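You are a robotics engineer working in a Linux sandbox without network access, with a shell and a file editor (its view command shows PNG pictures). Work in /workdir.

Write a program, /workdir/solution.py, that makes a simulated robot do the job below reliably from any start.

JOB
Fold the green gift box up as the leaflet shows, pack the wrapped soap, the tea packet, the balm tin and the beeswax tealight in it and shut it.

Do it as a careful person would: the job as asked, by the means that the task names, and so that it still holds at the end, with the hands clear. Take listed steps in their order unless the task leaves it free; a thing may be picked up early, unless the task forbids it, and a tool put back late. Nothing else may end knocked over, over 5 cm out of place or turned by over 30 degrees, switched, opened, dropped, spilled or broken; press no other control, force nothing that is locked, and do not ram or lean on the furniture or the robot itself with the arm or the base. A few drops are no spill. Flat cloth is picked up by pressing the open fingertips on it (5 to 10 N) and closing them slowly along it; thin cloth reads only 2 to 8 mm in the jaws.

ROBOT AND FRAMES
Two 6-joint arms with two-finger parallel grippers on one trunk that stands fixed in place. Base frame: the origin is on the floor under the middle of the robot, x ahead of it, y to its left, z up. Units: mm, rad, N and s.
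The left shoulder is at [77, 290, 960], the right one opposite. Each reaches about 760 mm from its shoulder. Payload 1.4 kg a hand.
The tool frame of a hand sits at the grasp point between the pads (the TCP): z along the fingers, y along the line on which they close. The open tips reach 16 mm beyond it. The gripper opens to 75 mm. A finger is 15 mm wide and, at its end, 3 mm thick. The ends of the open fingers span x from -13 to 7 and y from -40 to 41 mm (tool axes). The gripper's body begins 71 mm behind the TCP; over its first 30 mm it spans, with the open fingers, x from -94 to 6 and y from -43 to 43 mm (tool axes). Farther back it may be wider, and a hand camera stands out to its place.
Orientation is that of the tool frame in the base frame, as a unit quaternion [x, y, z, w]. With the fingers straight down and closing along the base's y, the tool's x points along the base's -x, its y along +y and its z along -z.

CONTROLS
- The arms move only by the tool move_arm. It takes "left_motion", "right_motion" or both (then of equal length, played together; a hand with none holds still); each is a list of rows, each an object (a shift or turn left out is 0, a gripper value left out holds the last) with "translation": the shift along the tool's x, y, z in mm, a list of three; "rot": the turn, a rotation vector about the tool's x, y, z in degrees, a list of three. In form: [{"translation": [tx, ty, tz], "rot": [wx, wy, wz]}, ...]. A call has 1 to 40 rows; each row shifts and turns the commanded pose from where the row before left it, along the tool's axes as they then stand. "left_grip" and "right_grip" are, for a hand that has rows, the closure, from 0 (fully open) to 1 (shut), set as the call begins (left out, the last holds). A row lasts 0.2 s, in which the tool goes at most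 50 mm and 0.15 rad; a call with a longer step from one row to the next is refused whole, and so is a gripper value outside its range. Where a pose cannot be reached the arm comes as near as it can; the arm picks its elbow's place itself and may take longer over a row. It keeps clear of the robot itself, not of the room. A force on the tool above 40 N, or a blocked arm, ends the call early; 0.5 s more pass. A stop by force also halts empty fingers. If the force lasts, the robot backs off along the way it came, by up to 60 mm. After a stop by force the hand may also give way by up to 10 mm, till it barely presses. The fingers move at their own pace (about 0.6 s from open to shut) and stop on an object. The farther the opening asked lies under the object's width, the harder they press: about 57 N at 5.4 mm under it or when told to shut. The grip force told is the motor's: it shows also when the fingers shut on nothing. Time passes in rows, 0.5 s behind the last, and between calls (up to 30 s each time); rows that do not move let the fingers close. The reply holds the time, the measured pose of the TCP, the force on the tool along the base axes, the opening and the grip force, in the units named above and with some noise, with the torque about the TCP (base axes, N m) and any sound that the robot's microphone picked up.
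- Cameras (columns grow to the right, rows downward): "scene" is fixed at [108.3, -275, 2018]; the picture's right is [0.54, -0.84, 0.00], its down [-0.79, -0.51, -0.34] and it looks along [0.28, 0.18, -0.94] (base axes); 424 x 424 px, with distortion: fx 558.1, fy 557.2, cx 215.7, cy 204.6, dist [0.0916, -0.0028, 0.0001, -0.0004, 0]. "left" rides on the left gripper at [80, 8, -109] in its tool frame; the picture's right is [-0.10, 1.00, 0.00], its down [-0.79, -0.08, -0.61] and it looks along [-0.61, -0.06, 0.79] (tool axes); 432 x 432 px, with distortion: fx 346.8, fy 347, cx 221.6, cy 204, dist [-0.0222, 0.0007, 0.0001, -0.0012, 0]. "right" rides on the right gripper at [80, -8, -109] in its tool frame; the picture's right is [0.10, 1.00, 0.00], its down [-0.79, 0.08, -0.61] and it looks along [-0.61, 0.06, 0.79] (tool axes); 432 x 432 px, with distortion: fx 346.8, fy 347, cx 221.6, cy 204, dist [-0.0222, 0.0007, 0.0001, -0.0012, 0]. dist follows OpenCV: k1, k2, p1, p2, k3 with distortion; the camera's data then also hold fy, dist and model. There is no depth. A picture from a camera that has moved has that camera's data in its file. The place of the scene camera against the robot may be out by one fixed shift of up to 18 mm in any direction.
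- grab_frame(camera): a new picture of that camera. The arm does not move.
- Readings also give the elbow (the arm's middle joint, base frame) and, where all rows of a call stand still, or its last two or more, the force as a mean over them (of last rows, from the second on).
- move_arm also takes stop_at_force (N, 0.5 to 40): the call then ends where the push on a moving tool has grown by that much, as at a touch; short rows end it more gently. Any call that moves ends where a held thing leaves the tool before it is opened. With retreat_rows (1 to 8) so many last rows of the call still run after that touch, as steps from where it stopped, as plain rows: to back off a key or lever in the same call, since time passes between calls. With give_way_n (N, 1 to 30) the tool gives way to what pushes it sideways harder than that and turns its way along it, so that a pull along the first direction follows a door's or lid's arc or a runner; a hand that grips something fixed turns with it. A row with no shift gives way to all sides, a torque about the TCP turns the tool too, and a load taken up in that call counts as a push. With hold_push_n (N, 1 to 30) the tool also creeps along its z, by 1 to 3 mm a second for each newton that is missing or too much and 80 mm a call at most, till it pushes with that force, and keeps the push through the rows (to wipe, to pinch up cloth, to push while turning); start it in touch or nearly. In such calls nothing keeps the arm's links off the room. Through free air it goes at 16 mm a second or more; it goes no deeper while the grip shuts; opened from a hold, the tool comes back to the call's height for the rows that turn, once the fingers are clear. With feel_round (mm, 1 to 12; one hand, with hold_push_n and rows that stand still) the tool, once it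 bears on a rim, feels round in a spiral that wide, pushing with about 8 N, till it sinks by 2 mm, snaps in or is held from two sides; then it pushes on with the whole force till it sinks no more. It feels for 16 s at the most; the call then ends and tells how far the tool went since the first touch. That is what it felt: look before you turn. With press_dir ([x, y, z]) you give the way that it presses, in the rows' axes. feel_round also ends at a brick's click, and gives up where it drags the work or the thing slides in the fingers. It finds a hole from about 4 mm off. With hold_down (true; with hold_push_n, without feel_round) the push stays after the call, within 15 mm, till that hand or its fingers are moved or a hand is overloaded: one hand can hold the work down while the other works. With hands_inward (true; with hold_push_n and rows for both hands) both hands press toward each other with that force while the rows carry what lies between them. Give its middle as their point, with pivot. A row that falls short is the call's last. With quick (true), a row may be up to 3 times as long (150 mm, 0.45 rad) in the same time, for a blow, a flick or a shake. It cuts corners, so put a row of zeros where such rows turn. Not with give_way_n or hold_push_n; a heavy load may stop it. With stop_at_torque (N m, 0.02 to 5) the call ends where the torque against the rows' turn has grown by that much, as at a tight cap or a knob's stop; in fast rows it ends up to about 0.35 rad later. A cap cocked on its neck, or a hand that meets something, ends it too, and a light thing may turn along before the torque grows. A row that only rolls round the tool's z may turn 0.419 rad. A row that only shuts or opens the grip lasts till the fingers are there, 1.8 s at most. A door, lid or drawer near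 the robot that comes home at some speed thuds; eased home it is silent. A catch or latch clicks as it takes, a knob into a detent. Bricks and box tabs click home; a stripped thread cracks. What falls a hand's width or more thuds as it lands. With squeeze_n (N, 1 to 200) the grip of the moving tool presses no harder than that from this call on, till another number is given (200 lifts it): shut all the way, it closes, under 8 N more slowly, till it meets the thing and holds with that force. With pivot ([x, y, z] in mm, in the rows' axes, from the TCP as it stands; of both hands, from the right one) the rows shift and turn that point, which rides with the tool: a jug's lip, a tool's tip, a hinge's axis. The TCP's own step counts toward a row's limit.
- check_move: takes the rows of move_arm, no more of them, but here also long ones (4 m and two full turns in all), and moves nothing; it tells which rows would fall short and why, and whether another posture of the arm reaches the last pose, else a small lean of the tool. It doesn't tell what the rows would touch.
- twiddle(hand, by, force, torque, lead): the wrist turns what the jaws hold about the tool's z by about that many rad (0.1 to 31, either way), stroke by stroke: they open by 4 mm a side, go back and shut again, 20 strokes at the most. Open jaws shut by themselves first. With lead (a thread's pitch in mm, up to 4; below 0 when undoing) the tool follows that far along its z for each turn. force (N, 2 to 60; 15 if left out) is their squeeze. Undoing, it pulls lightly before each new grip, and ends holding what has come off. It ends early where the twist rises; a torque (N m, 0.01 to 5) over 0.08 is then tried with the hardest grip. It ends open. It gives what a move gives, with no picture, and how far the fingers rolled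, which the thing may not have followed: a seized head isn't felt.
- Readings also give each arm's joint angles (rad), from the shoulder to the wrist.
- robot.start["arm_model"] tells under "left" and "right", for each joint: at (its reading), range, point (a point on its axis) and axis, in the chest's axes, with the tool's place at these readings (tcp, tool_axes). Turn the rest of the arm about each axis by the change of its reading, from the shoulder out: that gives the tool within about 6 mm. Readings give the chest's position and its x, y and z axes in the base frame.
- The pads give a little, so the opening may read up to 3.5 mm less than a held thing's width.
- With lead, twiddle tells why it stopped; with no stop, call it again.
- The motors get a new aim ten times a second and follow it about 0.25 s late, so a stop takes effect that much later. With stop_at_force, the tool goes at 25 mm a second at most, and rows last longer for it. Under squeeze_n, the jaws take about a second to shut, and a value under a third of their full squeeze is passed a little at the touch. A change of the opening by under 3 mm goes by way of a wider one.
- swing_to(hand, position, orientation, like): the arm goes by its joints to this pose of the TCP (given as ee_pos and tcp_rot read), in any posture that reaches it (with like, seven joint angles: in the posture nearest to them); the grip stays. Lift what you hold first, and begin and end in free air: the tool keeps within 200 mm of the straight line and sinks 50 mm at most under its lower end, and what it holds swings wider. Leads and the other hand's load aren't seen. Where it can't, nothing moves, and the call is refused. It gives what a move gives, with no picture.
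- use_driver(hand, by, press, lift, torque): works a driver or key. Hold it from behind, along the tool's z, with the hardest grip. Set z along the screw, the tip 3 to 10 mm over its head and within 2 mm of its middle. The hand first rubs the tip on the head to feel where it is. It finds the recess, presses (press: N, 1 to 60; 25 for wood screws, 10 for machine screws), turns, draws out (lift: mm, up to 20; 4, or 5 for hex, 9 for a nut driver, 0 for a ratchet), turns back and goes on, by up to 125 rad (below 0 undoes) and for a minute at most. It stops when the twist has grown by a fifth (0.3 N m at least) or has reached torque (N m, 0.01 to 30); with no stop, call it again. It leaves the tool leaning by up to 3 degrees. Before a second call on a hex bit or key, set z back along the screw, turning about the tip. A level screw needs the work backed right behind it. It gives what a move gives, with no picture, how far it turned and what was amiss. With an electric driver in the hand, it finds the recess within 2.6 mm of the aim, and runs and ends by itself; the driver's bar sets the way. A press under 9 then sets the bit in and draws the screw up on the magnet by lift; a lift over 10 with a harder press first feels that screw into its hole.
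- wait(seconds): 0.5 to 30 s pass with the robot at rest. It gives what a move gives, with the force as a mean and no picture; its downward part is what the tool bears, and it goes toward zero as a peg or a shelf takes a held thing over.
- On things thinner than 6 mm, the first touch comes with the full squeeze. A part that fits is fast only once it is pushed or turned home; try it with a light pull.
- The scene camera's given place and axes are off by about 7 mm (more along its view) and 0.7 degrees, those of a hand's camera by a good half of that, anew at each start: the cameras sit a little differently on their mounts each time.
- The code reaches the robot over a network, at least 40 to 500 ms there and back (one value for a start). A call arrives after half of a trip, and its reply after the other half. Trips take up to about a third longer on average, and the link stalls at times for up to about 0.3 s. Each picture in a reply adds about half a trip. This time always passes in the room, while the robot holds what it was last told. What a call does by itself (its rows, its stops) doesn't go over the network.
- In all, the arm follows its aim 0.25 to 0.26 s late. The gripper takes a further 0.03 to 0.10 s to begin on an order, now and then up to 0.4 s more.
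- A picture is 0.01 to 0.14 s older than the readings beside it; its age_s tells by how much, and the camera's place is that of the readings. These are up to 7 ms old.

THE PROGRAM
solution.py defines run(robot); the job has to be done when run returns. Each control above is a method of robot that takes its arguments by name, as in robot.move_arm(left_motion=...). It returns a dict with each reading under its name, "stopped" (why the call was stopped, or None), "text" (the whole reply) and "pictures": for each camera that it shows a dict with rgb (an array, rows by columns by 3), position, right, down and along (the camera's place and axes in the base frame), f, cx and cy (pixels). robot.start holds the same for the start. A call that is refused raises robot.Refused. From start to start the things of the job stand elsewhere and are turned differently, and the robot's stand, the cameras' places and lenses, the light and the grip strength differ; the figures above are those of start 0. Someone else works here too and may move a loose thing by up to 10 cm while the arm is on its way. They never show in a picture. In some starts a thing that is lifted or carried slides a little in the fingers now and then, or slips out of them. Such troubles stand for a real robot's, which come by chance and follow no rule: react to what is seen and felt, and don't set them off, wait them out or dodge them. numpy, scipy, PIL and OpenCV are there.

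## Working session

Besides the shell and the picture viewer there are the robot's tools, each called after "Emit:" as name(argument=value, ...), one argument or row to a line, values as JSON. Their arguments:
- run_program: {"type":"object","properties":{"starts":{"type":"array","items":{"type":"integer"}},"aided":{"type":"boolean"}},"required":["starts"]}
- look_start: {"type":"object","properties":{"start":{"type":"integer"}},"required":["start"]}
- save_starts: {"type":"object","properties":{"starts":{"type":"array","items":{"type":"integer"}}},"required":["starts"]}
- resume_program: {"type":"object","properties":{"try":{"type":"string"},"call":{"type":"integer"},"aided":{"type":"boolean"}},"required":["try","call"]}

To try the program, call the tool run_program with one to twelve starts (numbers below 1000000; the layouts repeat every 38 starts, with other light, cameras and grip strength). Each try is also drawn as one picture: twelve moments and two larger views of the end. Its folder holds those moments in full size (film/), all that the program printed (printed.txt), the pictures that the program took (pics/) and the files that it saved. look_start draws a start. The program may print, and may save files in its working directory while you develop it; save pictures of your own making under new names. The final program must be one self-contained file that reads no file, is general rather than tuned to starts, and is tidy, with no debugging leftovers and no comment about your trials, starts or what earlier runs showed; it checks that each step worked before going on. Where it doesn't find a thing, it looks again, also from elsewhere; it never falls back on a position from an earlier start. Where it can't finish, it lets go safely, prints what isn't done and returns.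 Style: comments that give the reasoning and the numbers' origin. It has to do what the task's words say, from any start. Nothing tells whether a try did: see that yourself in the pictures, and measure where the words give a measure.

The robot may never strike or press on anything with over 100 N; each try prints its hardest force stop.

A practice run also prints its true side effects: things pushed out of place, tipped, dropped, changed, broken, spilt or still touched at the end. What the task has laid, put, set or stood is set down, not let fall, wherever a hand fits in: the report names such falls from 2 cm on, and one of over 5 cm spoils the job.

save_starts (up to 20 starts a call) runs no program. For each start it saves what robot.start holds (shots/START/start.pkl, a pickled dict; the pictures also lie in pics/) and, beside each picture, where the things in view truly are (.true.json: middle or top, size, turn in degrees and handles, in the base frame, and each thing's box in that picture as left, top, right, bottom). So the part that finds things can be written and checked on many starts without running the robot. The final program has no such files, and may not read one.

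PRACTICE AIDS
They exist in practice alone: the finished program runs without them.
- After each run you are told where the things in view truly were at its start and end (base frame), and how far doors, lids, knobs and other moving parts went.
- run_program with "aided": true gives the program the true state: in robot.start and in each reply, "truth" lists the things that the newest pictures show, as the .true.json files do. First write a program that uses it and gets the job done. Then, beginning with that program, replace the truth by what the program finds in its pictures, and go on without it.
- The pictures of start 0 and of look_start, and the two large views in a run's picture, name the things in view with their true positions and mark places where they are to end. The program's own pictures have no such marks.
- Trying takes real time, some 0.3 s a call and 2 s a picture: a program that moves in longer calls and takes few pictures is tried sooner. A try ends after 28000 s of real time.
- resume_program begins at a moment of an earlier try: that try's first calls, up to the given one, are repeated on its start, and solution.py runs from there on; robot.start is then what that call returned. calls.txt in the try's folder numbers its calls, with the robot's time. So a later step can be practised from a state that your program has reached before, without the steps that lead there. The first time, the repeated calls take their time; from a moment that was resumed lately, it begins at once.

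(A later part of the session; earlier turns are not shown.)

```bash
cd /workdir; sed -n 271,540p src/i_fold.py; cat src/j_shift.py
```

```text
        up, out = EX * PANELS[self.side][2][0], EY * PANELS[self.name][2][1]
        axes, origin = self.box.bent({self.side: 88, self.name: angle}).frame(self.name)
        fingers, across = -(up * cos(lean) + out * sin(lean)), flip * (out * cos(lean) - up * sin(lean))
        tool = spin(up[0] * out[1] * max(ahead - angle, 0)) @ axes @ np.column_stack([across, cross(fingers, across), fingers])
        pinch = up * 116 + out * (111 if flip > 0 else 102) + EZ * CARD / 2
        return Pose(origin + axes @ pinch - tool[:, 2] * back, tool)

    def perform(self, rig, plan):
        way, angle = plan.way, self.start
        hand, hold = self.take_up(rig, plan, self.pose(way, angle, 50), 45 + 0.4 * max(way[2] - angle, 0))
        hand.settle(self.pose(way, angle, 35), 3)
        hand.glide(self.pose(way, angle), 10)
        hand.settle(self.pose(way, angle), 2)
        if not 1 < hand.pinch(self.pose(way, angle), 40) < 6:
            raise Trouble('the %s is not in the fingers' % self.name)
        for goal in (45, 90, self.end):
            if goal > angle + 10:
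                hand.play([self.pose(way, a) for a in blend(angle, goal, int((goal - angle) / 6) + 1)])
                angle = goal
                hand.settle(self.pose(way, angle), 3, 2 if angle == self.end else 1)
        dbg_at(rig, 'swung', self.name, self.side)  #DBG
        hand.untrim()
        hand.play([self.pose(way, a) for a in np.arange(angle - 6, 87, -6)])
        hand.play([self.pose(way, 88, back) for back in (0, 0, 0, 10, 25, 45, 60)], 22, squeeze_n=200)
        hold.release()


class RollIn(PanelStep):
    """Stand the front wall up, roll the inner wall down over the ears, and squeeze its tabs into the slots.

    One open hand does it all: its outer finger backs the front wall, its inner one works the inner wall.
    """

    def __init__(self, box):
        super().__init__(box, 'front')
        self.result = LOCKED
        self.before = self.tip(self.start) + [24, 0]
        ways = list(product(FLIPS, (0, 15, -15, 25, -25)))
        places = [self.before + [0, 70], self.before, self.tip(self.start), self.tip(60), self.tip(90)]
        keys = [[self.pose(way, place) for place in places] + [self.pose(way, [2, 12], 0)] for way in ways]
        self.work = Part(ways, [0.1 * abs(lean) for _, lean in ways], keys, 50, self.box.cloud(family('front')))
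        self.help = holding(hold_spots(box, 'inner'), self.box.cloud())

    def tip(self, angle):
        """The outer fingertip against the front wall, a little under its top."""
        height = np.interp(angle, [min(self.start, 80), 90], [self.length * sin(min(self.start, 60)) - 8, 38])
        return np.array([(height * cos(angle) + 1.5) / sin(angle), height])

    def pose(self, way, place, tilt=33, opening=JAWS, force=ZERO):
        axes, corner = self.axes_and_corner(*way, -tilt)
        return Pose(self.crease + self.out * place[0] + EZ * place[1], axes, [corner, way[0] * opening / 2, 16], force)

    def perform(self, rig, plan):
        way, out = plan.way, self.out

        def push(angle):
            share = (angle - self.start) / max(90 - self.start, 1)
            return self.pose(way, self.tip(angle), force=(-out - EZ * (angle - self.start) / 100) * 6.5 * share)

        def inner_tip():
            return hand.where([0, -way[0] * hand.arm.opening / 2, 16])[2] - self.crease[2]

        rig.expected = {'front': 52, 'top': 90}  # until the tabs are home
        hand, hold = self.take_up(rig, plan, self.pose(way, self.before + [0, 70]), JAWS)
        hand.glide(self.pose(way, self.before))
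        hand.settle(self.pose(way, self.before), 2.5)
        hand.glide(self.pose(way, self.tip(self.start)), 5)
        hand.play([push(angle) for angle in blend(self.start, 90, 8)])
        hand.settle(push(90), 2)
        dbg_at(rig, 'upright', 'front', 'top', 'inner', 'front ear+', 'front ear-', 'side+', 'side-')  #DBG
        # With the jaws at 36 mm the inner finger lies on the inner wall, with leverage to spare.
        width, height = 36, self.tip(90)[1]
        hand.play([self.pose(way, [1, height], 33, JAWS + (width - JAWS) * f, -out * 6.5 - EZ * 2) for f in (0.2, 0.55, 0.9, 1, 1)], width)
        if hand.arm.opening > width + 4:
            raise Trouble('the inner wall has caught between the fingers')
        if hand.where([0, way[0] * width / 2, 16])[1] < self.crease[1] - 10:
            raise Trouble('the front wall has fallen back')
        hand.untrim()
        force, tilt, last = 3, 33, inner_tip()
        for _ in range(12):
            force, tilt = min(force + 2.5, 18), max(0, tilt - 8)
            aim = np.clip(last - 12 - width * sin(tilt), 12, height)
            # When the wall gives, the hand drops to its command; that must not lie under the table.
            aim = max(aim, hand.sag(self.pose(way, [1, aim], tilt, width, -EZ * force)) - 2)
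            hand.play([self.pose(way, [1, aim], tilt, width, -out * 3 - EZ * force)] * 3)
            force -= 2.5 * (inner_tip() < last - 4)  # no harder while it gives
            last = inner_tip()
            dbg_at(rig, 'down %.0f N aim %.0f tip %.0f' % (force, aim, last), 'front', 'top', 'inner', 'front ear+', 'front ear-')  #DBG
            if last < 19:
                break
        else:
            raise Trouble('the inner wall does not go down')
        clicked = any(self.squeeze(hand, way) for _ in range(4))
        # Walls that have been squeezed a dozen times and stay together were home already.
        if clicked or rig.tried[self.label] > 2:
            rig.box, rig.expected = rig.box.bent(LOCKED), {}
        else:
            rig.expected = {'front': 89, 'top': 90}
        hand.play([self.pose(way, [9.5, z], 0, 25) for z in (25, 45, 70, 90)])
        hold.release()

    def squeeze(self, hand, way):
        """Press the two walls together, 9 mm thick, and draw the inner one down. True if the tabs click home."""
        clicks, width = hand.rig.clicks, hand.arm.opening
        hand.play([self.pose(way, [1.5, 13], 0, width + (9 - width) * f) for f in (0.15, 0.4, 0.65, 0.9, 1, 1)], 0, squeeze_n=25)
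        # The tabs scrape over the floor, which takes the full squeeze; that needs two seconds to build up.
        hand.play([self.pose(way, [1.5, 13], 0, 9)] * 12, 0, squeeze_n=200)
        dbg_at(hand.rig, 'squeezed %.1f %.0f N' % (hand.arm.opening, hand.rig.reply[hand.name + '_grip_force']), 'front', 'top', 'inner')  #DBG
        for squeeze, pushes in ((20, (4, 8, 12, 12)), (8, (12, 12, 12, 12, 8, 4, 0))):
            hand.play([self.pose(way, [1.5, 13], 0, 9, -EZ * push) for push in pushes], 0, squeeze_n=squeeze)
            dbg_at(hand.rig, 'drawn %.1f %.0f N z %.0f' % (hand.arm.opening, hand.rig.reply[hand.name + '_grip_force'], hand.where(TIP)[2]), 'front', 'top', 'inner')  #DBG
        hand.play([self.pose(way, [1.5 + 8 * f, 13], 0, 9 + 16 * f) for f in (0.5, 1, 1)], 25, squeeze_n=200)
        dbg_at(hand.rig, 'opened', 'front', 'top', 'inner')  #DBG
        return hand.rig.clicks > clicks


LEANS = list(product(FLIPS, (0, 15, -15, 30, -30)))


def outside(box, name, y, **angles):
    """The middle of a panel's outer face at y of the blank, with these creases bent."""
    return box.bent(angles).on(name, [0, y, -1])


class StandBack(Step):
    """Lift the lid by its flap, go under it with the shut fingers, and push the back wall upright."""

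    def __init__(self, box):
        super().__init__(box, 'back')
        self.back, self.lid = box.angles['back'], box.angles['lid']
        self.flat = self.back + self.lid < 14
        self.result = {'back': 42, 'lid': 5}
        keys = [[self.under(way, 0, 90), self.under(way, 0), self.under(way, 0.5), self.under(way, 1)]
                + [self.at_flap(way, 0, 40), self.at_flap(way, 1)] * self.flat for way in LEANS]
        self.work = Part(LEANS, [0.1 * abs(lean) for _, lean in LEANS], keys, 0, self.box.cloud(family('back')))
        self.help = holding(hold_spots(box, 'back'), np.vstack([self.box.bent(self.raised(f)).cloud() for f in (0, 0.5, 1)]))

    def raised(self, f):
        back, lid = (10, 8) if self.flat else (self.back, self.lid)
        return {'back': back + (93 - back) * f, 'lid': lid + (20 - lid) * min(1, 2 * f)}

    def under(self, way, f, away=0, force=ZERO):
        place = outside(self.box, 'lid', 165 - 25 * min(1, 2 * f), **self.raised(f)) + (EY + 0.1 * EZ) * away
        return Pose(place, straddle(EY, *way, 10 * f - 62), force=force)

    def at_flap(self, way, f, away=0, force=ZERO):
        place = outside(self.box, 'flap', 256, back=self.back + (32 - self.back) * f, lid=self.lid + (20 - self.lid) * f)
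        return Pose(place + EY * away, straddle(EY, *way, -55), force=force)

    def perform(self, rig, plan):
        way = plan.way
        first = self.at_flap(way, 0, 45) if self.flat else self.under(way, 0, 160)
        hand, hold = self.take_up(rig, plan, first.moved(EZ * 50), 0)
        hand.glide(first)
        if self.flat:
            def lifting(f):
                along, up = EY * cos(52 * f) + EZ * sin(52 * f), EZ * cos(52 * f) - EY * sin(52 * f)
                return self.at_flap(way, f, 0, up * 1.5 * min(1, 4 * f) - along * 3.5)

            # Once lifted, the lid stays some 25 mm off the table at its end.
            hand.settle(self.at_flap(way, 0, 40), 2.5)
            hand.glide(self.at_flap(way, 0), 8)
            hand.play([lifting(f) for f in [*np.linspace(0, 1, 14), 1, 1]])
            dbg_at(rig, 'lifted', 'back', 'lid', 'flap')  #DBG
            hand.play([lifting(f) for f in (0.85, 0.7, 0.55, 0.45)] + [self.at_flap(way, 0.4, away) for away in (10, 25, 45)])
            hand.glide(self.under(way, 0, 125))
            dbg_at(rig, 'behind', 'back', 'lid', 'flap')  #DBG

        def push(f):
            return self.under(way, f, 0, (EZ * (1 - f) - EY * (0.3 + f)) * 3)

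        hand.glide(self.under(way, 0, 70))
        hand.play([self.under(way, 0.25 * f, (70 + 30 * f) * (1 - f)) for f in np.linspace(0, 1, 9)]
                  + [push(f) for f in blend(0.25, 1, 14)])
        hand.settle(push(1), 3, 2)
        dbg_at(rig, 'up', 'back', 'lid', 'flap')  #DBG
        hand.untrim()
        hand.play([self.under(way, f) for f in (0.85, 0.7, 0.55, 0.45)] + [self.under(way, 0.4, away) for away in (20, 45, 70, 100)])
        hold.release()


class Shut(Step):
    """One open hand brings the lid over from behind; the other braces the box and tucks the flap in."""

    meetings = ((0, 3, 0), (1, 4, 0))

    def __init__(self, box):
        super().__init__(box, 'lid')
        self.back, self.lid, self.flap = (box.angles[name] for name in ('back', 'lid', 'flap'))
        self.result = {'back': 90, 'lid': 92, 'flap': 86}
        costs, cloud = [0.2 * abs(lean) for _, lean in LEANS], ZERO[None]
        self.work = Part(LEANS, costs, [[self.behind(way, self.back, self.lid, 85, 48, away=away) for away in (50, 0)]
                                        + [self.behind(way, 90, 15, 85, 48)] + [self.astride(way, lid) for lid in (63, 76, 90)]
                                        for way in LEANS], JAWS, cloud)
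        self.help = Part(LEANS, costs, [[self.tuck(way, *key) for key in ((-55, 58, 4), (-53, 40, 12), (-71, 45, 35), (-105, 80, 0))]
                                        for way in LEANS], 0, cloud)

    def behind(self, way, back, lid, reach, tilt, forward=0, down=0, brace=0, away=0):
        """The upper fingertip on the lid, reach mm from its crease; the lower one may push the back wall with brace."""
        place = outside(self.box, 'lid', 118 + reach, back=back, lid=lid) + (EY + 0.3 * EZ) * away
        return Pose(place, straddle(EY, *way, -tilt), [0, -way[0] * 38.5, 16], -EY * forward - EZ * down,
                    (np.array([0, way[0] * 37.5, 16]), -EY * brace))

    def astride(self, way, lid, down=3.5, brace=0):
        """The upper fingertip on the lid, and the lower one behind the upright back wall, 39 mm up."""
        def span(reach):
            return outside(self.box, 'lid', 118 + reach, back=90, lid=lid) - [0, 71, 39]

        reach = brentq(lambda r: np.linalg.norm(span(r)) - 76, 40, 90)
        return self.behind(way, 90, lid, reach, np.arctan2(span(reach)[2], -span(reach)[1]) / DEG, 0, down, brace)

    def tuck(self, way, y, z, tilt, push=0, down=0):
        return Pose([0, y, z], straddle(EY, *way, tilt), [0, way[0] * 3, 16], EY * push - EZ * down)

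    def flap_edge(self, flap):
        """y and z for fingertips that reach 12 mm below the flap's edge, with the lid at 63 degrees."""
        return outside(self.box, 'flap', 287.5, back=90, lid=63, flap=flap)[1:] - [0, 12]

    def perform(self, rig, plan):
        way, front = plan.way, plan.other_way
        start = self.behind(way, self.back, self.lid, 85, 48, away=50)
        goals = {plan.hand: start.moved(EZ * 20), OTHER[plan.hand]: self.tuck(front, -100, 80, 35)}
        rig.travel({name: goal.within(rig.box) for name, goal in goals.items()}, {plan.hand: JAWS, OTHER[plan.hand]: 0})
        confirm_box(rig, OTHER[plan.hand])
        closer, tucker = (Hand(rig, name, rig.box) for name in goals)

        def both(steps):
            play_together(dict(zip((closer, tucker), zip(*steps))))
            dbg_at(rig, 'upper %s tuck %s' % (closer.where([0, -way[0] * 38.5, 16])[1:], tucker.where([0, front[0] * 3, 16])[1:]), 'back', 'lid', 'flap')  #DBG

        def folding(flap):
            force, f = min(6, 2 + (flap - self.flap) / 7), (flap - self.flap) / (108 - self.flap)
            return self.astride(way, 63, 3, force), self.tuck(front, *self.flap_edge(flap), 4 * f, force)

        tucker.glide(self.tuck(front, -76, 45, 35))
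        tucker.settle(self.tuck(front, -72, 45, 35), 2)
        closer.glide(self.behind(way, self.back, self.lid, 85, 48))
        # The back wall comes up against the ears, and then the lid folds over; the front is braced meanwhile.
        both([(self.behind(way, back, lid, 85, 48, 1.5 * f, 1.5 * f), self.tuck(front, -71, 45, 35, f))
              for back, lid, f in blend((self.back, self.lid, 0), (90, 15, 1), 10)])
        both([(self.behind(way, 90, lid, reach, tilt, 2, down), self.tuck(front, -71, 45, 35, 2))
              for lid, reach, tilt, down in blend((15, 85, 48, 2), (42, 72, 42, 3.5), 7)])
        tucker.untrim()
        both([(self.behind(way, 90, 42, 72, 42, forward, 3.5), self.tuck(front, y, z, tilt))
              for forward, y, z, tilt in blend((1, -71, 45, 35), (0, -115, 70, 25), 4)])
        both([(self.astride(way, lid), self.tuck(front, -115, z, tilt)) for lid, z, tilt in blend((45, 70, 25), (63, 80, 0), 6)])
        # With the lid at 63 degrees, the flap's edge clears the front wall as it is folded under.
        y, z = self.flap_edge(self.flap)
        settle_together({closer: self.astride(way, 63), tucker: self.tuck(front, y - 12, z, 0)}, 2, 3)
        both([(self.astride(way, 63, 3.5, force), self.tuck(front, y - gap, z, 0, force)) for gap, force in ((8, 0), (4, 0), (0, 1), (0, 2))])
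        both([folding(flap) for flap in blend(self.flap, (self.flap + 108) / 2, 5)])
        both([folding(flap) for flap in blend((self.flap + 108) / 2, 108, 5)])
        settle_together(dict(zip((closer, tucker), folding(108))), 2, 3)
        # The fingers guide the flap down behind the front wall, and slip out as the lid comes home.
        both([(self.astride(way, lid, down, 5), self.tuck(front, y, z, tilt, 5, 1))
              for lid, down, y, z, tilt in blend((63, 3, *self.flap_edge(108), 4), (75, 7, -52, 36, 12), 7)])
        both([(self.astride(way, lid, down, force), self.tuck(front, y, z, 12, force))
              for lid, down, force, y, z in blend((75, 9, 5, -52, 36), (82, 13, 2, -57, 50), 5)])
        both([(self.astride(way, lid, 13, force), self.tuck(front, y, z, 12))
              for lid, force, y, z in blend((82, 2, -57, 50), (86, 0, -100, 90), 5)])
        closer.untrim()
        closer.play([self.astride(way, 90, down) for down in (12, 13, 13, 13)])
        closer.play([self.astride(way, 90, down) for down in (10, 5, 0)]
                    + [self.astride(way, 90).moved((EZ + EY / 3) * z) for z in (5, 12, 25, 45, 70, 100)])

# ---------------------------------------------------------------- shifting the box

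def between(start, goal, f):
    return Box(start.p + (goal.p - start.p) * f, start.yaw + wrap(goal.yaw - start.yaw) * f, start.angles)


def stages(start, goal, count=3):
    return [between(start, goal, f) for f in np.linspace(0, 1, count)]


def shift_of(start, goal):
    """The farthest that either end of the box moves (mm)."""
    return max(np.linalg.norm(goal.at(0, y, 0) - start.at(0, y, 0)) for y in (-100, 230))


class Drag(Step):
    """Slide the card along with shut fingertips pressed on it: the pads hold better than the table does.

    Two hands can turn it too. One hand alone, near the middle, only draws it along.
    """

    FORCE = 8.0
    OVERSHOOT = 1.22  # the card creeps under the pads, and follows about four fifths of the way
    meetings = [(k, k, 0) for k in (0, 1, 2, 4)]

    def __init__(self, box, hands):
        super().__init__(box, 'box')

        def pressing(rows, shortlist):
            spots = [(self.FORCE, x, y, CARD) for x in (-45, 0, 45) for y in rows if lies_flat(box, y)]
            return holding(spots, self.box.cloud(), shortlist)

        self.work = pressing((150, 190, 225) if hands == 2 else (20, 95), 30)
        self.help = pressing((-95, -30, 20), 100) if hands == 2 else None

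    def perform(self, rig, plan, goal):
        holds = [Hold(rig, name, way) for name, way in ((plan.hand, plan.way), (OTHER[plan.hand], plan.other_way)) if way]
        rig.travel({**ASIDE, **{hold.name: hold.pose(50).within(rig.box) for hold in holds}}, dict.fromkeys(HANDS, 0))
        confirm_box(rig, plan.hand)
        start, leads = rig.box, {hold: ZERO for hold in holds}

        def spot(hold, f):
            return between(start, goal, f).at(*hold.spot)

        def play(steps):
            def pose(hold, f, height, press, pull):
                friction = unit(spot(hold, f + 0.01) - spot(hold, f) + 1e-9) * 0.5 * self.FORCE
                return Pose(spot(hold, f) + EZ * height + leads[hold] * pull, between(start, goal, f).axes @ hold.axes,
                            hold.corner, friction * pull - EZ * self.FORCE * press)

            rig.run({hold.name: [hold.arm.target(pose(hold, *step)) for step in steps] for hold in holds})

        def misses(f):
            return np.array([spot(hold, f) - hold.arm.where(hold.corner) for hold in holds]) * [1, 1, 0]

        play([(0, height, 0, 0) for height in (38, 26, 16, 10, 6, 3, 0, -2)] + [(0, 0, press, 0) for press in (0.4, 0.8, 1)])
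        at_first = misses(0)
        marks = blend(0, 1, int(shift_of(start, goal) / 7) + 2)
        for part in np.split(marks, range(10, len(marks), 10)) + [[1, 1, 1]] * 3:
            play([(f, 0, 1, 1) for f in part])
            behind = misses(part[-1]) - at_first
            dbg('  drag %.2f' % part[-1], *behind[:, :2])  #DBG
            if part[-1] == 1 and np.abs(behind).max() < 5:
                break
            leads = {hold: np.clip(leads[hold] + 0.7 * miss, -30, 30) for hold, miss in zip(holds, behind)}
        play([(1, 0, share, share ** 2) for share in (0.7, 0.4, 0.1)] + [(1, height, 0, 0) for height in (10, 30, 50, 70)])


class Tow(Step):
    """Once the front wall is locked it is stiff enough to be a handle."""

    OVERSHOOT = 1.0

    def __init__(self, box):
        super().__init__(box, 'box')
        ways = list(product((0, -35, 35), FLIPS, (0, 15, -15, 30, -30)))
        self.work = Part(ways, [0.05 * abs(x) + 0.1 * abs(lean) for x, _, lean in ways],
                         [[self.pose(way, lift) for lift in (0, 60)] for way in ways], 30, self.box.cloud(family('front')))

    def pose(self, way, lift=0):
        return Pose([way[0], -65, 30 + lift], straddle(EY, *way[1:], 0))

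    def perform(self, rig, plan, goal):
        hand, _ = self.take_up(rig, plan, self.pose(plan.way, 60), 30)
        grip, start = self.pose(plan.way), rig.box
        hand.settle(self.pose(plan.way, 45), 2.5)
        hand.glide(grip, 8)
        hand.settle(grip, 2)
        if not 4 < hand.pinch(grip, 30) < 14:
            if hand.arm.opening > 14 and rig.box.angles['back'] < 25:  # the inner wall has sprung out
                rig.box, rig.expected = rig.box.bent({'top': 80, 'inner': 60}), {'top': 80}
            raise Trouble('the front wall is not in the fingers')
        hand = Hand(rig, plan.hand)
        hand.play([grip.within(box) for box in stages(start, goal, int(shift_of(start, goal) / 10) + 3)])
        hand.frame = goal
        hand.settle(grip, 3, 2)
        hand.play([self.pose(plan.way, lift) for lift in (0, 0, 0, 10, 25, 45, 65)], 30, squeeze_n=200)


def box_clearance(rig, boxes):
    """Room (mm) between the box at these places and the other things on the table."""
    cloud = Box(ZERO, 0, boxes[0].angles).cloud()
    return min(rig.room.distance(box.p + cloud @ box.axes.T).min() for box in boxes)


def ground_of(boxes):
    """Points of the box that are low enough to meet a gift, at all these places."""
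    cloud = Box(ZERO, 0, boxes[0].angles).cloud()
    return np.vstack([box.p + cloud[cloud[:, 2] < 25] @ box.axes.T for box in boxes])


def gifts_in_the_way(rig, start, goal):
    """Loose gifts that the box would sweep along, or that would lie too near it at the goal."""
    sweep, there = ground_of(stages(start, goal, 7)[1:]), ground_of([goal])
    return [gift for gift in loose_gifts(rig)
            if gift.side_distance(sweep).min() < 12 or gift.side_distance(there).min() < 30]


def best_place(rig, steps, floor):
    """The place for the box that suits the next step, and as many as may be of those after it.

    Each step that can be done there saves a shift of the box, and counts 8; a gift
    that has to make room costs 4. Gives the place and the next step's score.
    """
    box, facing = rig.box, 180 * round(rig.box.yaw / 180)
    least = min(20, box_clearance(rig, [box]))
    places = [Box((x, y), facing + yaw, box.angles)
              for x in np.arange(max(rig.room.near + 45, 310), 570, 30) for y in range(-300, 301, 50)
              for yaw in range(-30, 31, 15)]
    places = [place for place in places if abs(place.at(0, 80, 0)[1]) < 210
              and box_clearance(rig, [place]) >= 20 and box_clearance(rig, stages(box, place, 5)) >= least - 5]
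    scores = {place: steps[0].plan(rig, [place], [], floor).score for place in places}
    values = {place: score - 0.01 * shift_of(box, place) - 4 * len(gifts_in_the_way(rig, box, place))
              for place, score in scores.items() if score > floor}
    if not values:
        return box, NO_PLAN.score
    going = [place for place in values if scores[place] > GOOD + 2]
    for step in steps[1:]:
        going = sorted(going, key=values.get, reverse=True)[:40]
        later = {place: step.plan(rig, [place], [], GOOD + 2).score for place in going}
        going = [place for place in going if later[place] > GOOD + 2]
        for place in going:
            values[place] += 8 + 0.3 * min(later[place], 4)
    place = max(values, key=values.get)
    dbg('best place', place.p[:2], place.yaw, '%.0f value %.0f' % (scores[place], values[place]), 'of', len(places), len(values))  #DBG
    return place, scores[place]


def shift_box(rig, goal):
    """Take the box to a place, in as few pulls as the arms' reach allows."""
    for _ in range(4):
        for gift in gifts_in_the_way(rig, rig.box, goal):
            park(rig, gift.name, ground_of(stages(rig.box, goal, 7)))
        box = rig.box
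        if is_locked(box):
            options = [(Tow(box), goal, 0)]
        else:
            options = [(Drag(box, 2), goal, 0), (Drag(box, 1), Box(goal.p, box.yaw, box.angles), 14)]
        pulls = [(step, between(box, end, f), cost + 20 * (1 - f)) for step, end, cost in options for f in (1, 0.6, 0.3)]
        pulls = [(step.plan(rig, stages(box, between(box, end, step.OVERSHOOT)), loose_gifts(rig)), step, end, cost)
                 for step, end, cost in pulls
                 if shift_of(box, end) > 15 and box_clearance(rig, [end]) > min(10, box_clearance(rig, [box]))]
        plan, step, end, _ = max(pulls, key=lambda pull: pull[0].score - pull[3], default=(NO_PLAN,) * 4)
        dbg('shift', plan[:4], 'to', getattr(end, 'p', 0), getattr(end, 'yaw', 0))  #DBG
        if plan.score < WORST:
            raise Trouble('there is no way to shift the box')
        step.perform(rig, plan, between(box, end, step.OVERSHOOT))
        rig.box = end
        check_box(rig)
        if shift_of(rig.box, goal) < 25:
            return
```

```bash
cd /workdir; cat src/k_carry.py src/l_job.py src/z_a.py
```

```text
# ---------------------------------------------------------------- carrying the gifts

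GRIP = np.array([-2, 0, 9.0])  # the pads' point that holds a gift
GRIP_LEANS = np.array([10, 0, -11, -22, -32, -40])  # at -22 the flared fingers stand straightest
GRIP_AXES = np.array([straddle(EX, 1, lean, 0) for lean in GRIP_LEANS])

# Places on the box's floor, in the order of packing. They leave room for the
# fingers in between, and for the wings and the flap along the walls.
BERTHS = {'tea packet': (-31, 32), 'soap': (-31, -21), 'balm tin': (38, 30), 'tealight': (38, -24)}
FLOOR_LOW, FLOOR_HIGH = np.array([-72, -48]), np.array([72, 60])

Carry = namedtuple('Carry', 'score hand across pick_axes place_axes goal')


def grip_height(axes):
    """How high up a gift is held, so that the fingertips' lowest corner stays 3.5 mm off the table."""
    return 3.5 - 7 * axes[..., 2, 2] + np.maximum(-8 * axes[..., 2, 0], 2 * axes[..., 2, 0])


def is_packed(rig, gift):
    return (np.abs(rig.box.local(gift.p)[:2]) < (66, 50)).all() and gift.p[2] > TABLE


def loose_gifts(rig):
    return [gift for gift in rig.gifts.values() if not is_packed(rig, gift)]


def grips(rig, hand, gift, across, spare, walls):
    """For each lean, the best margin with which a hand holds a gift where it lies, and the tool's axes for that.

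    The jaws close across the gift or along it, and open by spare (mm) beyond it.
    """
    arm = rig.arms[hand]
    turns = range(0, 360, 20) if gift.round else (90 * across, 90 * across + 180)
    axes = np.array([spin(gift.yaw + yaw) @ GRIP_AXES for yaw in turns])
    p = gift.p + EZ * grip_height(axes)[..., None] - axes @ GRIP
    _, slack, points, _ = arm.solve(p, axes)
    slack = np.minimum(slack, arm.solve(p + EZ * 70, axes)[1])
    balls = arm.balls(p, axes, points, min(2 * gift.half[across] + spare, JAWS))
    gaps = np.min([walls.query(balls[..., :3] + EZ * lift, distance_upper_bound=55)[0] for lift in (0, 40, 80, 120)], 0)
    body = np.nonzero(~ENDS)[0]
    gaps[..., body] = np.minimum(gaps[..., body], balls[..., body, 2] - TABLE - 3)
    # The balls overstate the thin fingertips by about 4 mm.
    others = [other for other in rig.gifts.values() if other.name != gift.name]
    idle = rig.arms[OTHER[hand]]
    idle = idle.balls_at(idle.target(ASIDE[idle.hand])[:6], 0)
    apart = Step.gaps(balls.reshape(-1, *idle.shape), idle).reshape(slack.shape) - 40
    margins = np.min([(slack - 0.08) * 120, apart, (gaps - balls[..., 3]).min(-1), rig.clearance(balls, others) + 4], 0)
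    best = (worth(margins) + np.minimum(slack, 0.6)).argmax(0)
    return margins[best, range(len(best))], axes[best, range(len(best))]


def plan_carries(rig, gift, goals):
    """The best way to carry a gift to each of some goals. It stays level, so the hand keeps its lean."""
    cloud = rig.box.cloud()
    walls = cKDTree(np.vstack([cloud[cloud[:, 2] > TABLE + 8], ZERO]))
    carries = [Carry(NO_PLAN.score, None, 0, None, None, goal) for goal in goals]
    for hand, across in product(HANDS, range(2 - gift.round)):
        picks, pick_axes = grips(rig, hand, gift, across, 24, walls)
        costs = 0.08 * np.abs(GRIP_LEANS + 11) + 4 * rig.tried[gift.name, hand, across]
        for k, goal in enumerate(goals):
            if (worth(picks) - costs).max() > carries[k].score:
                places, place_axes = grips(rig, hand, goal, across, 8, walls)
                scores = worth(np.minimum(picks, places)) + 0.1 * worth(np.maximum(picks, places)) - costs
                lean = scores.argmax()
                if scores[lean] > carries[k].score:
                    carries[k] = Carry(scores[lean], hand, across, pick_axes[lean], place_axes[lean], goal)
    return carries


def gap_to_gifts(rig, gift):
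    outline = gift.corners()[:24]
    return min([other.side_distance(outline).min() for other in rig.gifts.values() if other.name != gift.name], default=99)


def plan_packing(rig, gift):
    """The best carry to the gift's berth, or a little beside it if the others have not landed on theirs."""
    carries = []
    shifts = list(product((0, -5, 5), repeat=2))
    goals = [Gift(gift.name, rig.box.at(*np.add(BERTHS[gift.name], shift), CARD), rig.box.yaw) for shift in shifts]
    for shift, carry in zip(shifts, plan_carries(rig, gift, goals)):
        outline = rig.box.local(carry.goal.corners())[:, :2]
        margin = min(gap_to_gifts(rig, carry.goal) - 4, (outline - FLOOR_LOW).min(), (FLOOR_HIGH - outline).min())
        carries.append(carry._replace(score=carry.score + min(margin, 3) - 0.1 * np.hypot(*shift)))
    return max(carries, key=lambda carry: carry.score)


def park(rig, name, keep_off, to_pack=False):
    """Set a gift down on free table, well off some points; with to_pack, where it is easy to pack from."""
    nearest = cKDTree(np.vstack([keep_off, ground_of([rig.box])])[:, :2])

    def value(spot):
        gaps = nearest.query(spot.p[:2])[0], rig.room.distance(spot.p[None])[0], gap_to_gifts(rig, spot)
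        if min(np.subtract(gaps, (65, 60, 22))) < 0:
            return -np.inf
        x, y, _ = rig.box.local(spot.p)
        in_lane = abs(x) < 80 and 0 < y < 480 and rig.box.angles['back'] < 33  # a hand must get under the lid from there
        return np.minimum(gaps, (110 if to_pack else 170, 120, 45)) @ (0.1, 0.1, 0.3) - 0.015 * np.linalg.norm(spot.p - gift.p) - 6 * in_lane

    for _ in range(3):
        gift, options = rig.gifts[name], []
        spots = table_grid((rig.room.near + 45, rig.room.right + 45), (640, 520), 35).reshape(-1, 3)
        values = {spot: value(spot) for spot in (Gift(name, p) for p in spots)}
        for spot in sorted(values, key=values.get, reverse=True)[:150]:
            if values[spot] == -np.inf or len(options) > (30 if gift.round else 120):
                break
            goals = [Gift(name, spot.p, yaw) for yaw in range(0, 1 if gift.round else 180, 30)]
            options += [(min(carry.score, 8) + values[spot], carry) for carry in plan_carries(rig, gift, goals) if carry.score > WORST]
        options.sort(key=lambda option: -option[0])
        if to_pack:
            options = [(value + 2 * min(plan_packing(rig, carry.goal).score, 0), carry) for value, carry in options[:40]]
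        if not options:
            raise Trouble('there is no way to move the ' + name)
        if carry_gift(rig, max(options, key=lambda option: option[0])[1]):
            return
    raise Trouble('the %s could not be moved aside' % name)


def carry_gift(rig, carry):
    """Take a gift to its goal and see it there. False if it was not where it had been."""
    goal, name = carry.goal, carry.goal.name
    hand, gift, width = Hand(rig, carry.hand), rig.gifts[name], 2 * goal.half[carry.across]
    dbg('carry', name, '%.0f' % carry.score, carry.hand, carry.across, gift.p[:2], '->', goal.p[:2], round(goal.yaw))  #DBG

    def taking(lift):
        return Pose(gift.p + EZ * (grip_height(axes) + lift), axes, GRIP)

    axes = carry.pick_axes
    rig.travel({**ASIDE, carry.hand: taking(48)}, {carry.hand: min(width + 24, JAWS)})
    seen = confirm_gift(rig, carry.hand, gift)
    if not seen:
        seek_gift(rig, name, gift.p)
        return False
    gift, axes = seen, spin((seen.yaw - gift.yaw) * (not gift.round)) @ axes
    hand.glide(taking(25))
    hand.settle(taking(22))
    hand.glide(taking(0), 6)
    hand.settle(taking(0), 2, 2)
    if abs(hand.pinch(taking(0), 20) - width + 1) > 5:
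        dbg_gift(rig, name, 'missed %.1f' % hand.arm.opening, hand.where(GRIP))  #DBG
        rig.tried[name, carry.hand, carry.across] += 1
        rig.let_go()
        seek_gift(rig, name, gift.p)
        return False
    dbg_gift(rig, name, 'gripped %.1f' % hand.arm.opening, hand.where(GRIP))  #DBG
    # The jaws have centred the gift between them; the other two ways it stays as it lay.
    pose = hand.arm.pose()
    foot = (gift.p - pose.p) @ pose.axes * [1, 0, 1]
    hand.arm.load = (rig.gifts.pop(name).corners() - gift.p) @ pose.axes + foot
    place_axes = carry.place_axes @ axes.T @ pose.axes

    def setting(lift):
        return Pose(goal.p + EZ * lift, place_axes, foot)

    try:
        hand.play([taking(lift) for lift in (4, 12, 24, 38)])
        rig.travel({carry.hand: setting(72 if goal.p[2] > TABLE else 35)})
        if goal.p[2] > TABLE:
            hand.settle(setting(68), 2.5)
        hand.glide(setting(26), 10)
        hand.settle(setting(24))
        hand.glide(setting(0), 5)
        hand.settle(setting(-1.5), 2, 2)
    except Trouble as trouble:
        print('Carrying the %s: %s' % (name, trouble))
        last = hand.where(foot)
        put_down(rig, hand, foot)
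        seek_gift(rig, name, last * [1, 1, 0] + EZ * TABLE)
        return False
    dbg_gift(rig, name, 'down %.1f' % hand.arm.opening, hand.where(foot))  #DBG
    hand.play([setting(-1)] * 4, min(width + 8, JAWS), squeeze_n=200)
    hand.arm.load = np.zeros((0, 3))
    hand.untrim()
    hand.play([setting(lift) for lift in (3, 9, 18, 30, 42)])
    rig.gifts[name] = goal
    seen = confirm_gift(rig, carry.hand, goal)
    hand.play([setting(lift) for lift in (58, 75)])
    if not seen:
        seek_gift(rig, name, goal.p)
    dbg_gift(rig, name, 'left', rig.gifts[name].p)  #DBG
    return True


def put_down(rig, hand, foot):
    """After a mishap: lower what the hand may still hold till it rests, and let go."""
    if hand.arm.opening > 25:
        start = hand.arm.pose()
        try:
            hand.glide(start.moved(EZ * (TABLE - hand.where(foot)[2])), 6)
        except Trouble:
            pass  # it has come to rest on something
    hand.arm.load = np.zeros((0, 3))
    rig.let_go()

# ---------------------------------------------------------------- the job

MOST_TRIES = 6


def next_fold(box, tried):
    """The leaflet's next step that the box still needs before it is packed, or None."""
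    def tries(name):
        return tried['Overfold', name] + tried['FoldEar', name]

    def short(name, wanted, enough):
        return box.bend(name) < (wanted if tries(name) < 2 else enough)

    def farther(name, angle):
        return angle + 4 * min(tries(name), 2)

    def stand(name, angle):
        """A flat panel is first levered open, so that a fingertip can get under it."""
        if box.bend(name) < 9 and tried['Lever', name] < 3 + tries(name):
            return Lever(box, name)
        return Overfold(box, name, farther(name, angle))

    if box.angles['front'] < 25:
        for mark in '+-':
            # A side cannot go past the upright once its ears are in.
            if max(box.angles['front ear' + mark], box.angles['back ear' + mark]) < 35 and short('side' + mark, 75, 68):
                return stand('side' + mark, 154)
        for ear in ('front ear+', 'front ear-'):
            # Left a little short of square, they hug the front wall, and so keep out from under the inner wall.
            if short(ear, 62, 55):
                return FoldEar(box, ear, farther(ear, 131))
    for ear in ('back ear+', 'back ear-'):
        if box.angles['back'] < 25 and short(ear, 85, 76):
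            return FoldEar(box, ear, farther(ear, 165))
    if not is_locked(box):
        if box.angles['front'] < 25 and short('top', 70, 55):
            return Overfold(box, 'top', farther('top', 155))
        return Overfold(box, 'front', farther('front', 90)) if box.angles['front'] < 35 else RollIn(box)
    if box.angles['back'] < 25:
        for wing in ('wing+', 'wing-'):
            if short(wing, 84, 78):
                return stand(wing, 158)
        if short('flap', 48, 42):
            return stand('flap', 108)
    return StandBack(box) if box.angles['back'] < 33 else None


def steps_from(step):
    """A step and those that should follow it."""
    steps, box, tried = [step], step.box, Counter()
    while not isinstance(steps[-1], Shut) and len(steps) < 24:
        box = box.bent(steps[-1].result)
        tried[steps[-1].label] = 2
        steps.append(next_fold(box, tried) or Shut(box))
    return steps


def make_room(rig, step):
    """Plan a step; if it does not fit, move the gifts that are in its way, or the box."""
    for shifts in range(3):
        plan = step.plan(rig, [rig.box], loose_gifts(rig))
        dbg('plan', *step.label, '%.0f' % plan.score, plan[1:4])  #DBG
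        if plan.score > GOOD:
            break
        free = step.plan(rig, [rig.box], [])
        if free.score <= GOOD and shifts < 2:
            place, score = best_place(rig, steps_from(step), max(free.score + 3, WORST))
            if score > free.score:
                shift_box(rig, place)
                free = step.plan(rig, [rig.box], [])
        for gift in loose_gifts(rig):
            if free.hand and gift_gaps(free.balls, gift).min() < 3:
                park(rig, gift.name, free.balls[free.balls[..., 2] - free.balls[..., 3] < TABLE + 40][:, :3])
    else:
        plan = step.plan(rig, [rig.box], loose_gifts(rig))
    if plan.score < WORST:
        raise Trouble('there is no room for the hands at the ' + step.name)
    return plan


def work(rig, step):
    """Do a step, and see what came of it."""
    if rig.tried[step.label] >= MOST_TRIES:
        raise GiveUp('the %s does not stay folded' % step.name)
    plan = make_room(rig, step)
    rig.tried.update([step.label, (step.label, plan.hand, plan.way)])
    rig.expected = step.result
    step.perform(rig, plan)
    check_box(rig)


def pack(rig, name):
    carry = plan_packing(rig, rig.gifts[name])
    dbg('pack', name, '%.0f' % carry.score)  #DBG
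    rig.tried[name] += 1
    if rig.tried[name] > MOST_TRIES:
        raise GiveUp('the %s does not get into the box' % name)
    if carry.score > GOOD or carry.score > WORST and rig.tried[name] > 2:
        carry_gift(rig, carry)
    else:
        park(rig, name, np.zeros((0, 3)), to_pack=True)


def is_shut(box):
    return box.angles['back'] > 84 and box.angles['back'] + box.angles['lid'] > 175 and box.angles['flap'] > 75


def advance(rig):
    """Do the next thing that the job needs. False when there is none."""
    dbg_save(rig)  #DBG
    if is_shut(rig.box):
        return False
    fold = next_fold(rig.box, rig.tried)
    waiting = [name for name in BERTHS if not is_packed(rig, rig.gifts[name])]
    if fold:
        work(rig, fold)
    elif waiting:
        pack(rig, waiting[0])
    else:
        work(rig, Shut(rig.box))
    return True


def recover(rig):
    """Get the hands clear, and find out how things now stand."""
    rig.let_go()
    check_box(rig)
    for name in GIFT_SHAPES:
        if name not in rig.gifts:
            seek_gift(rig, name)


def do_job(rig):
    mishaps, shaken = 0, False
    while True:
        try:
            if shaken:
                recover(rig)
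            shaken = False
            if not advance(rig):
                return
        except Trouble as trouble:
            print('Trouble:', trouble)
            mishaps, shaken = mishaps + 1, True
            if mishaps > 12:
                raise GiveUp(trouble) from None


def run(robot):
    rig = Rig(robot)
    try:
        get_bearings(rig)
        do_job(rig)
        print('The box is folded, packed and shut.')
    except (Trouble, GiveUp) as reason:
        print('Not done:', reason)
        rig.let_go()
    try:
        rig.travel(HOME)
    except Trouble as trouble:
        print('The hands stay where they are:', trouble)

RESUME, MAX_STEPS = None, 99
```

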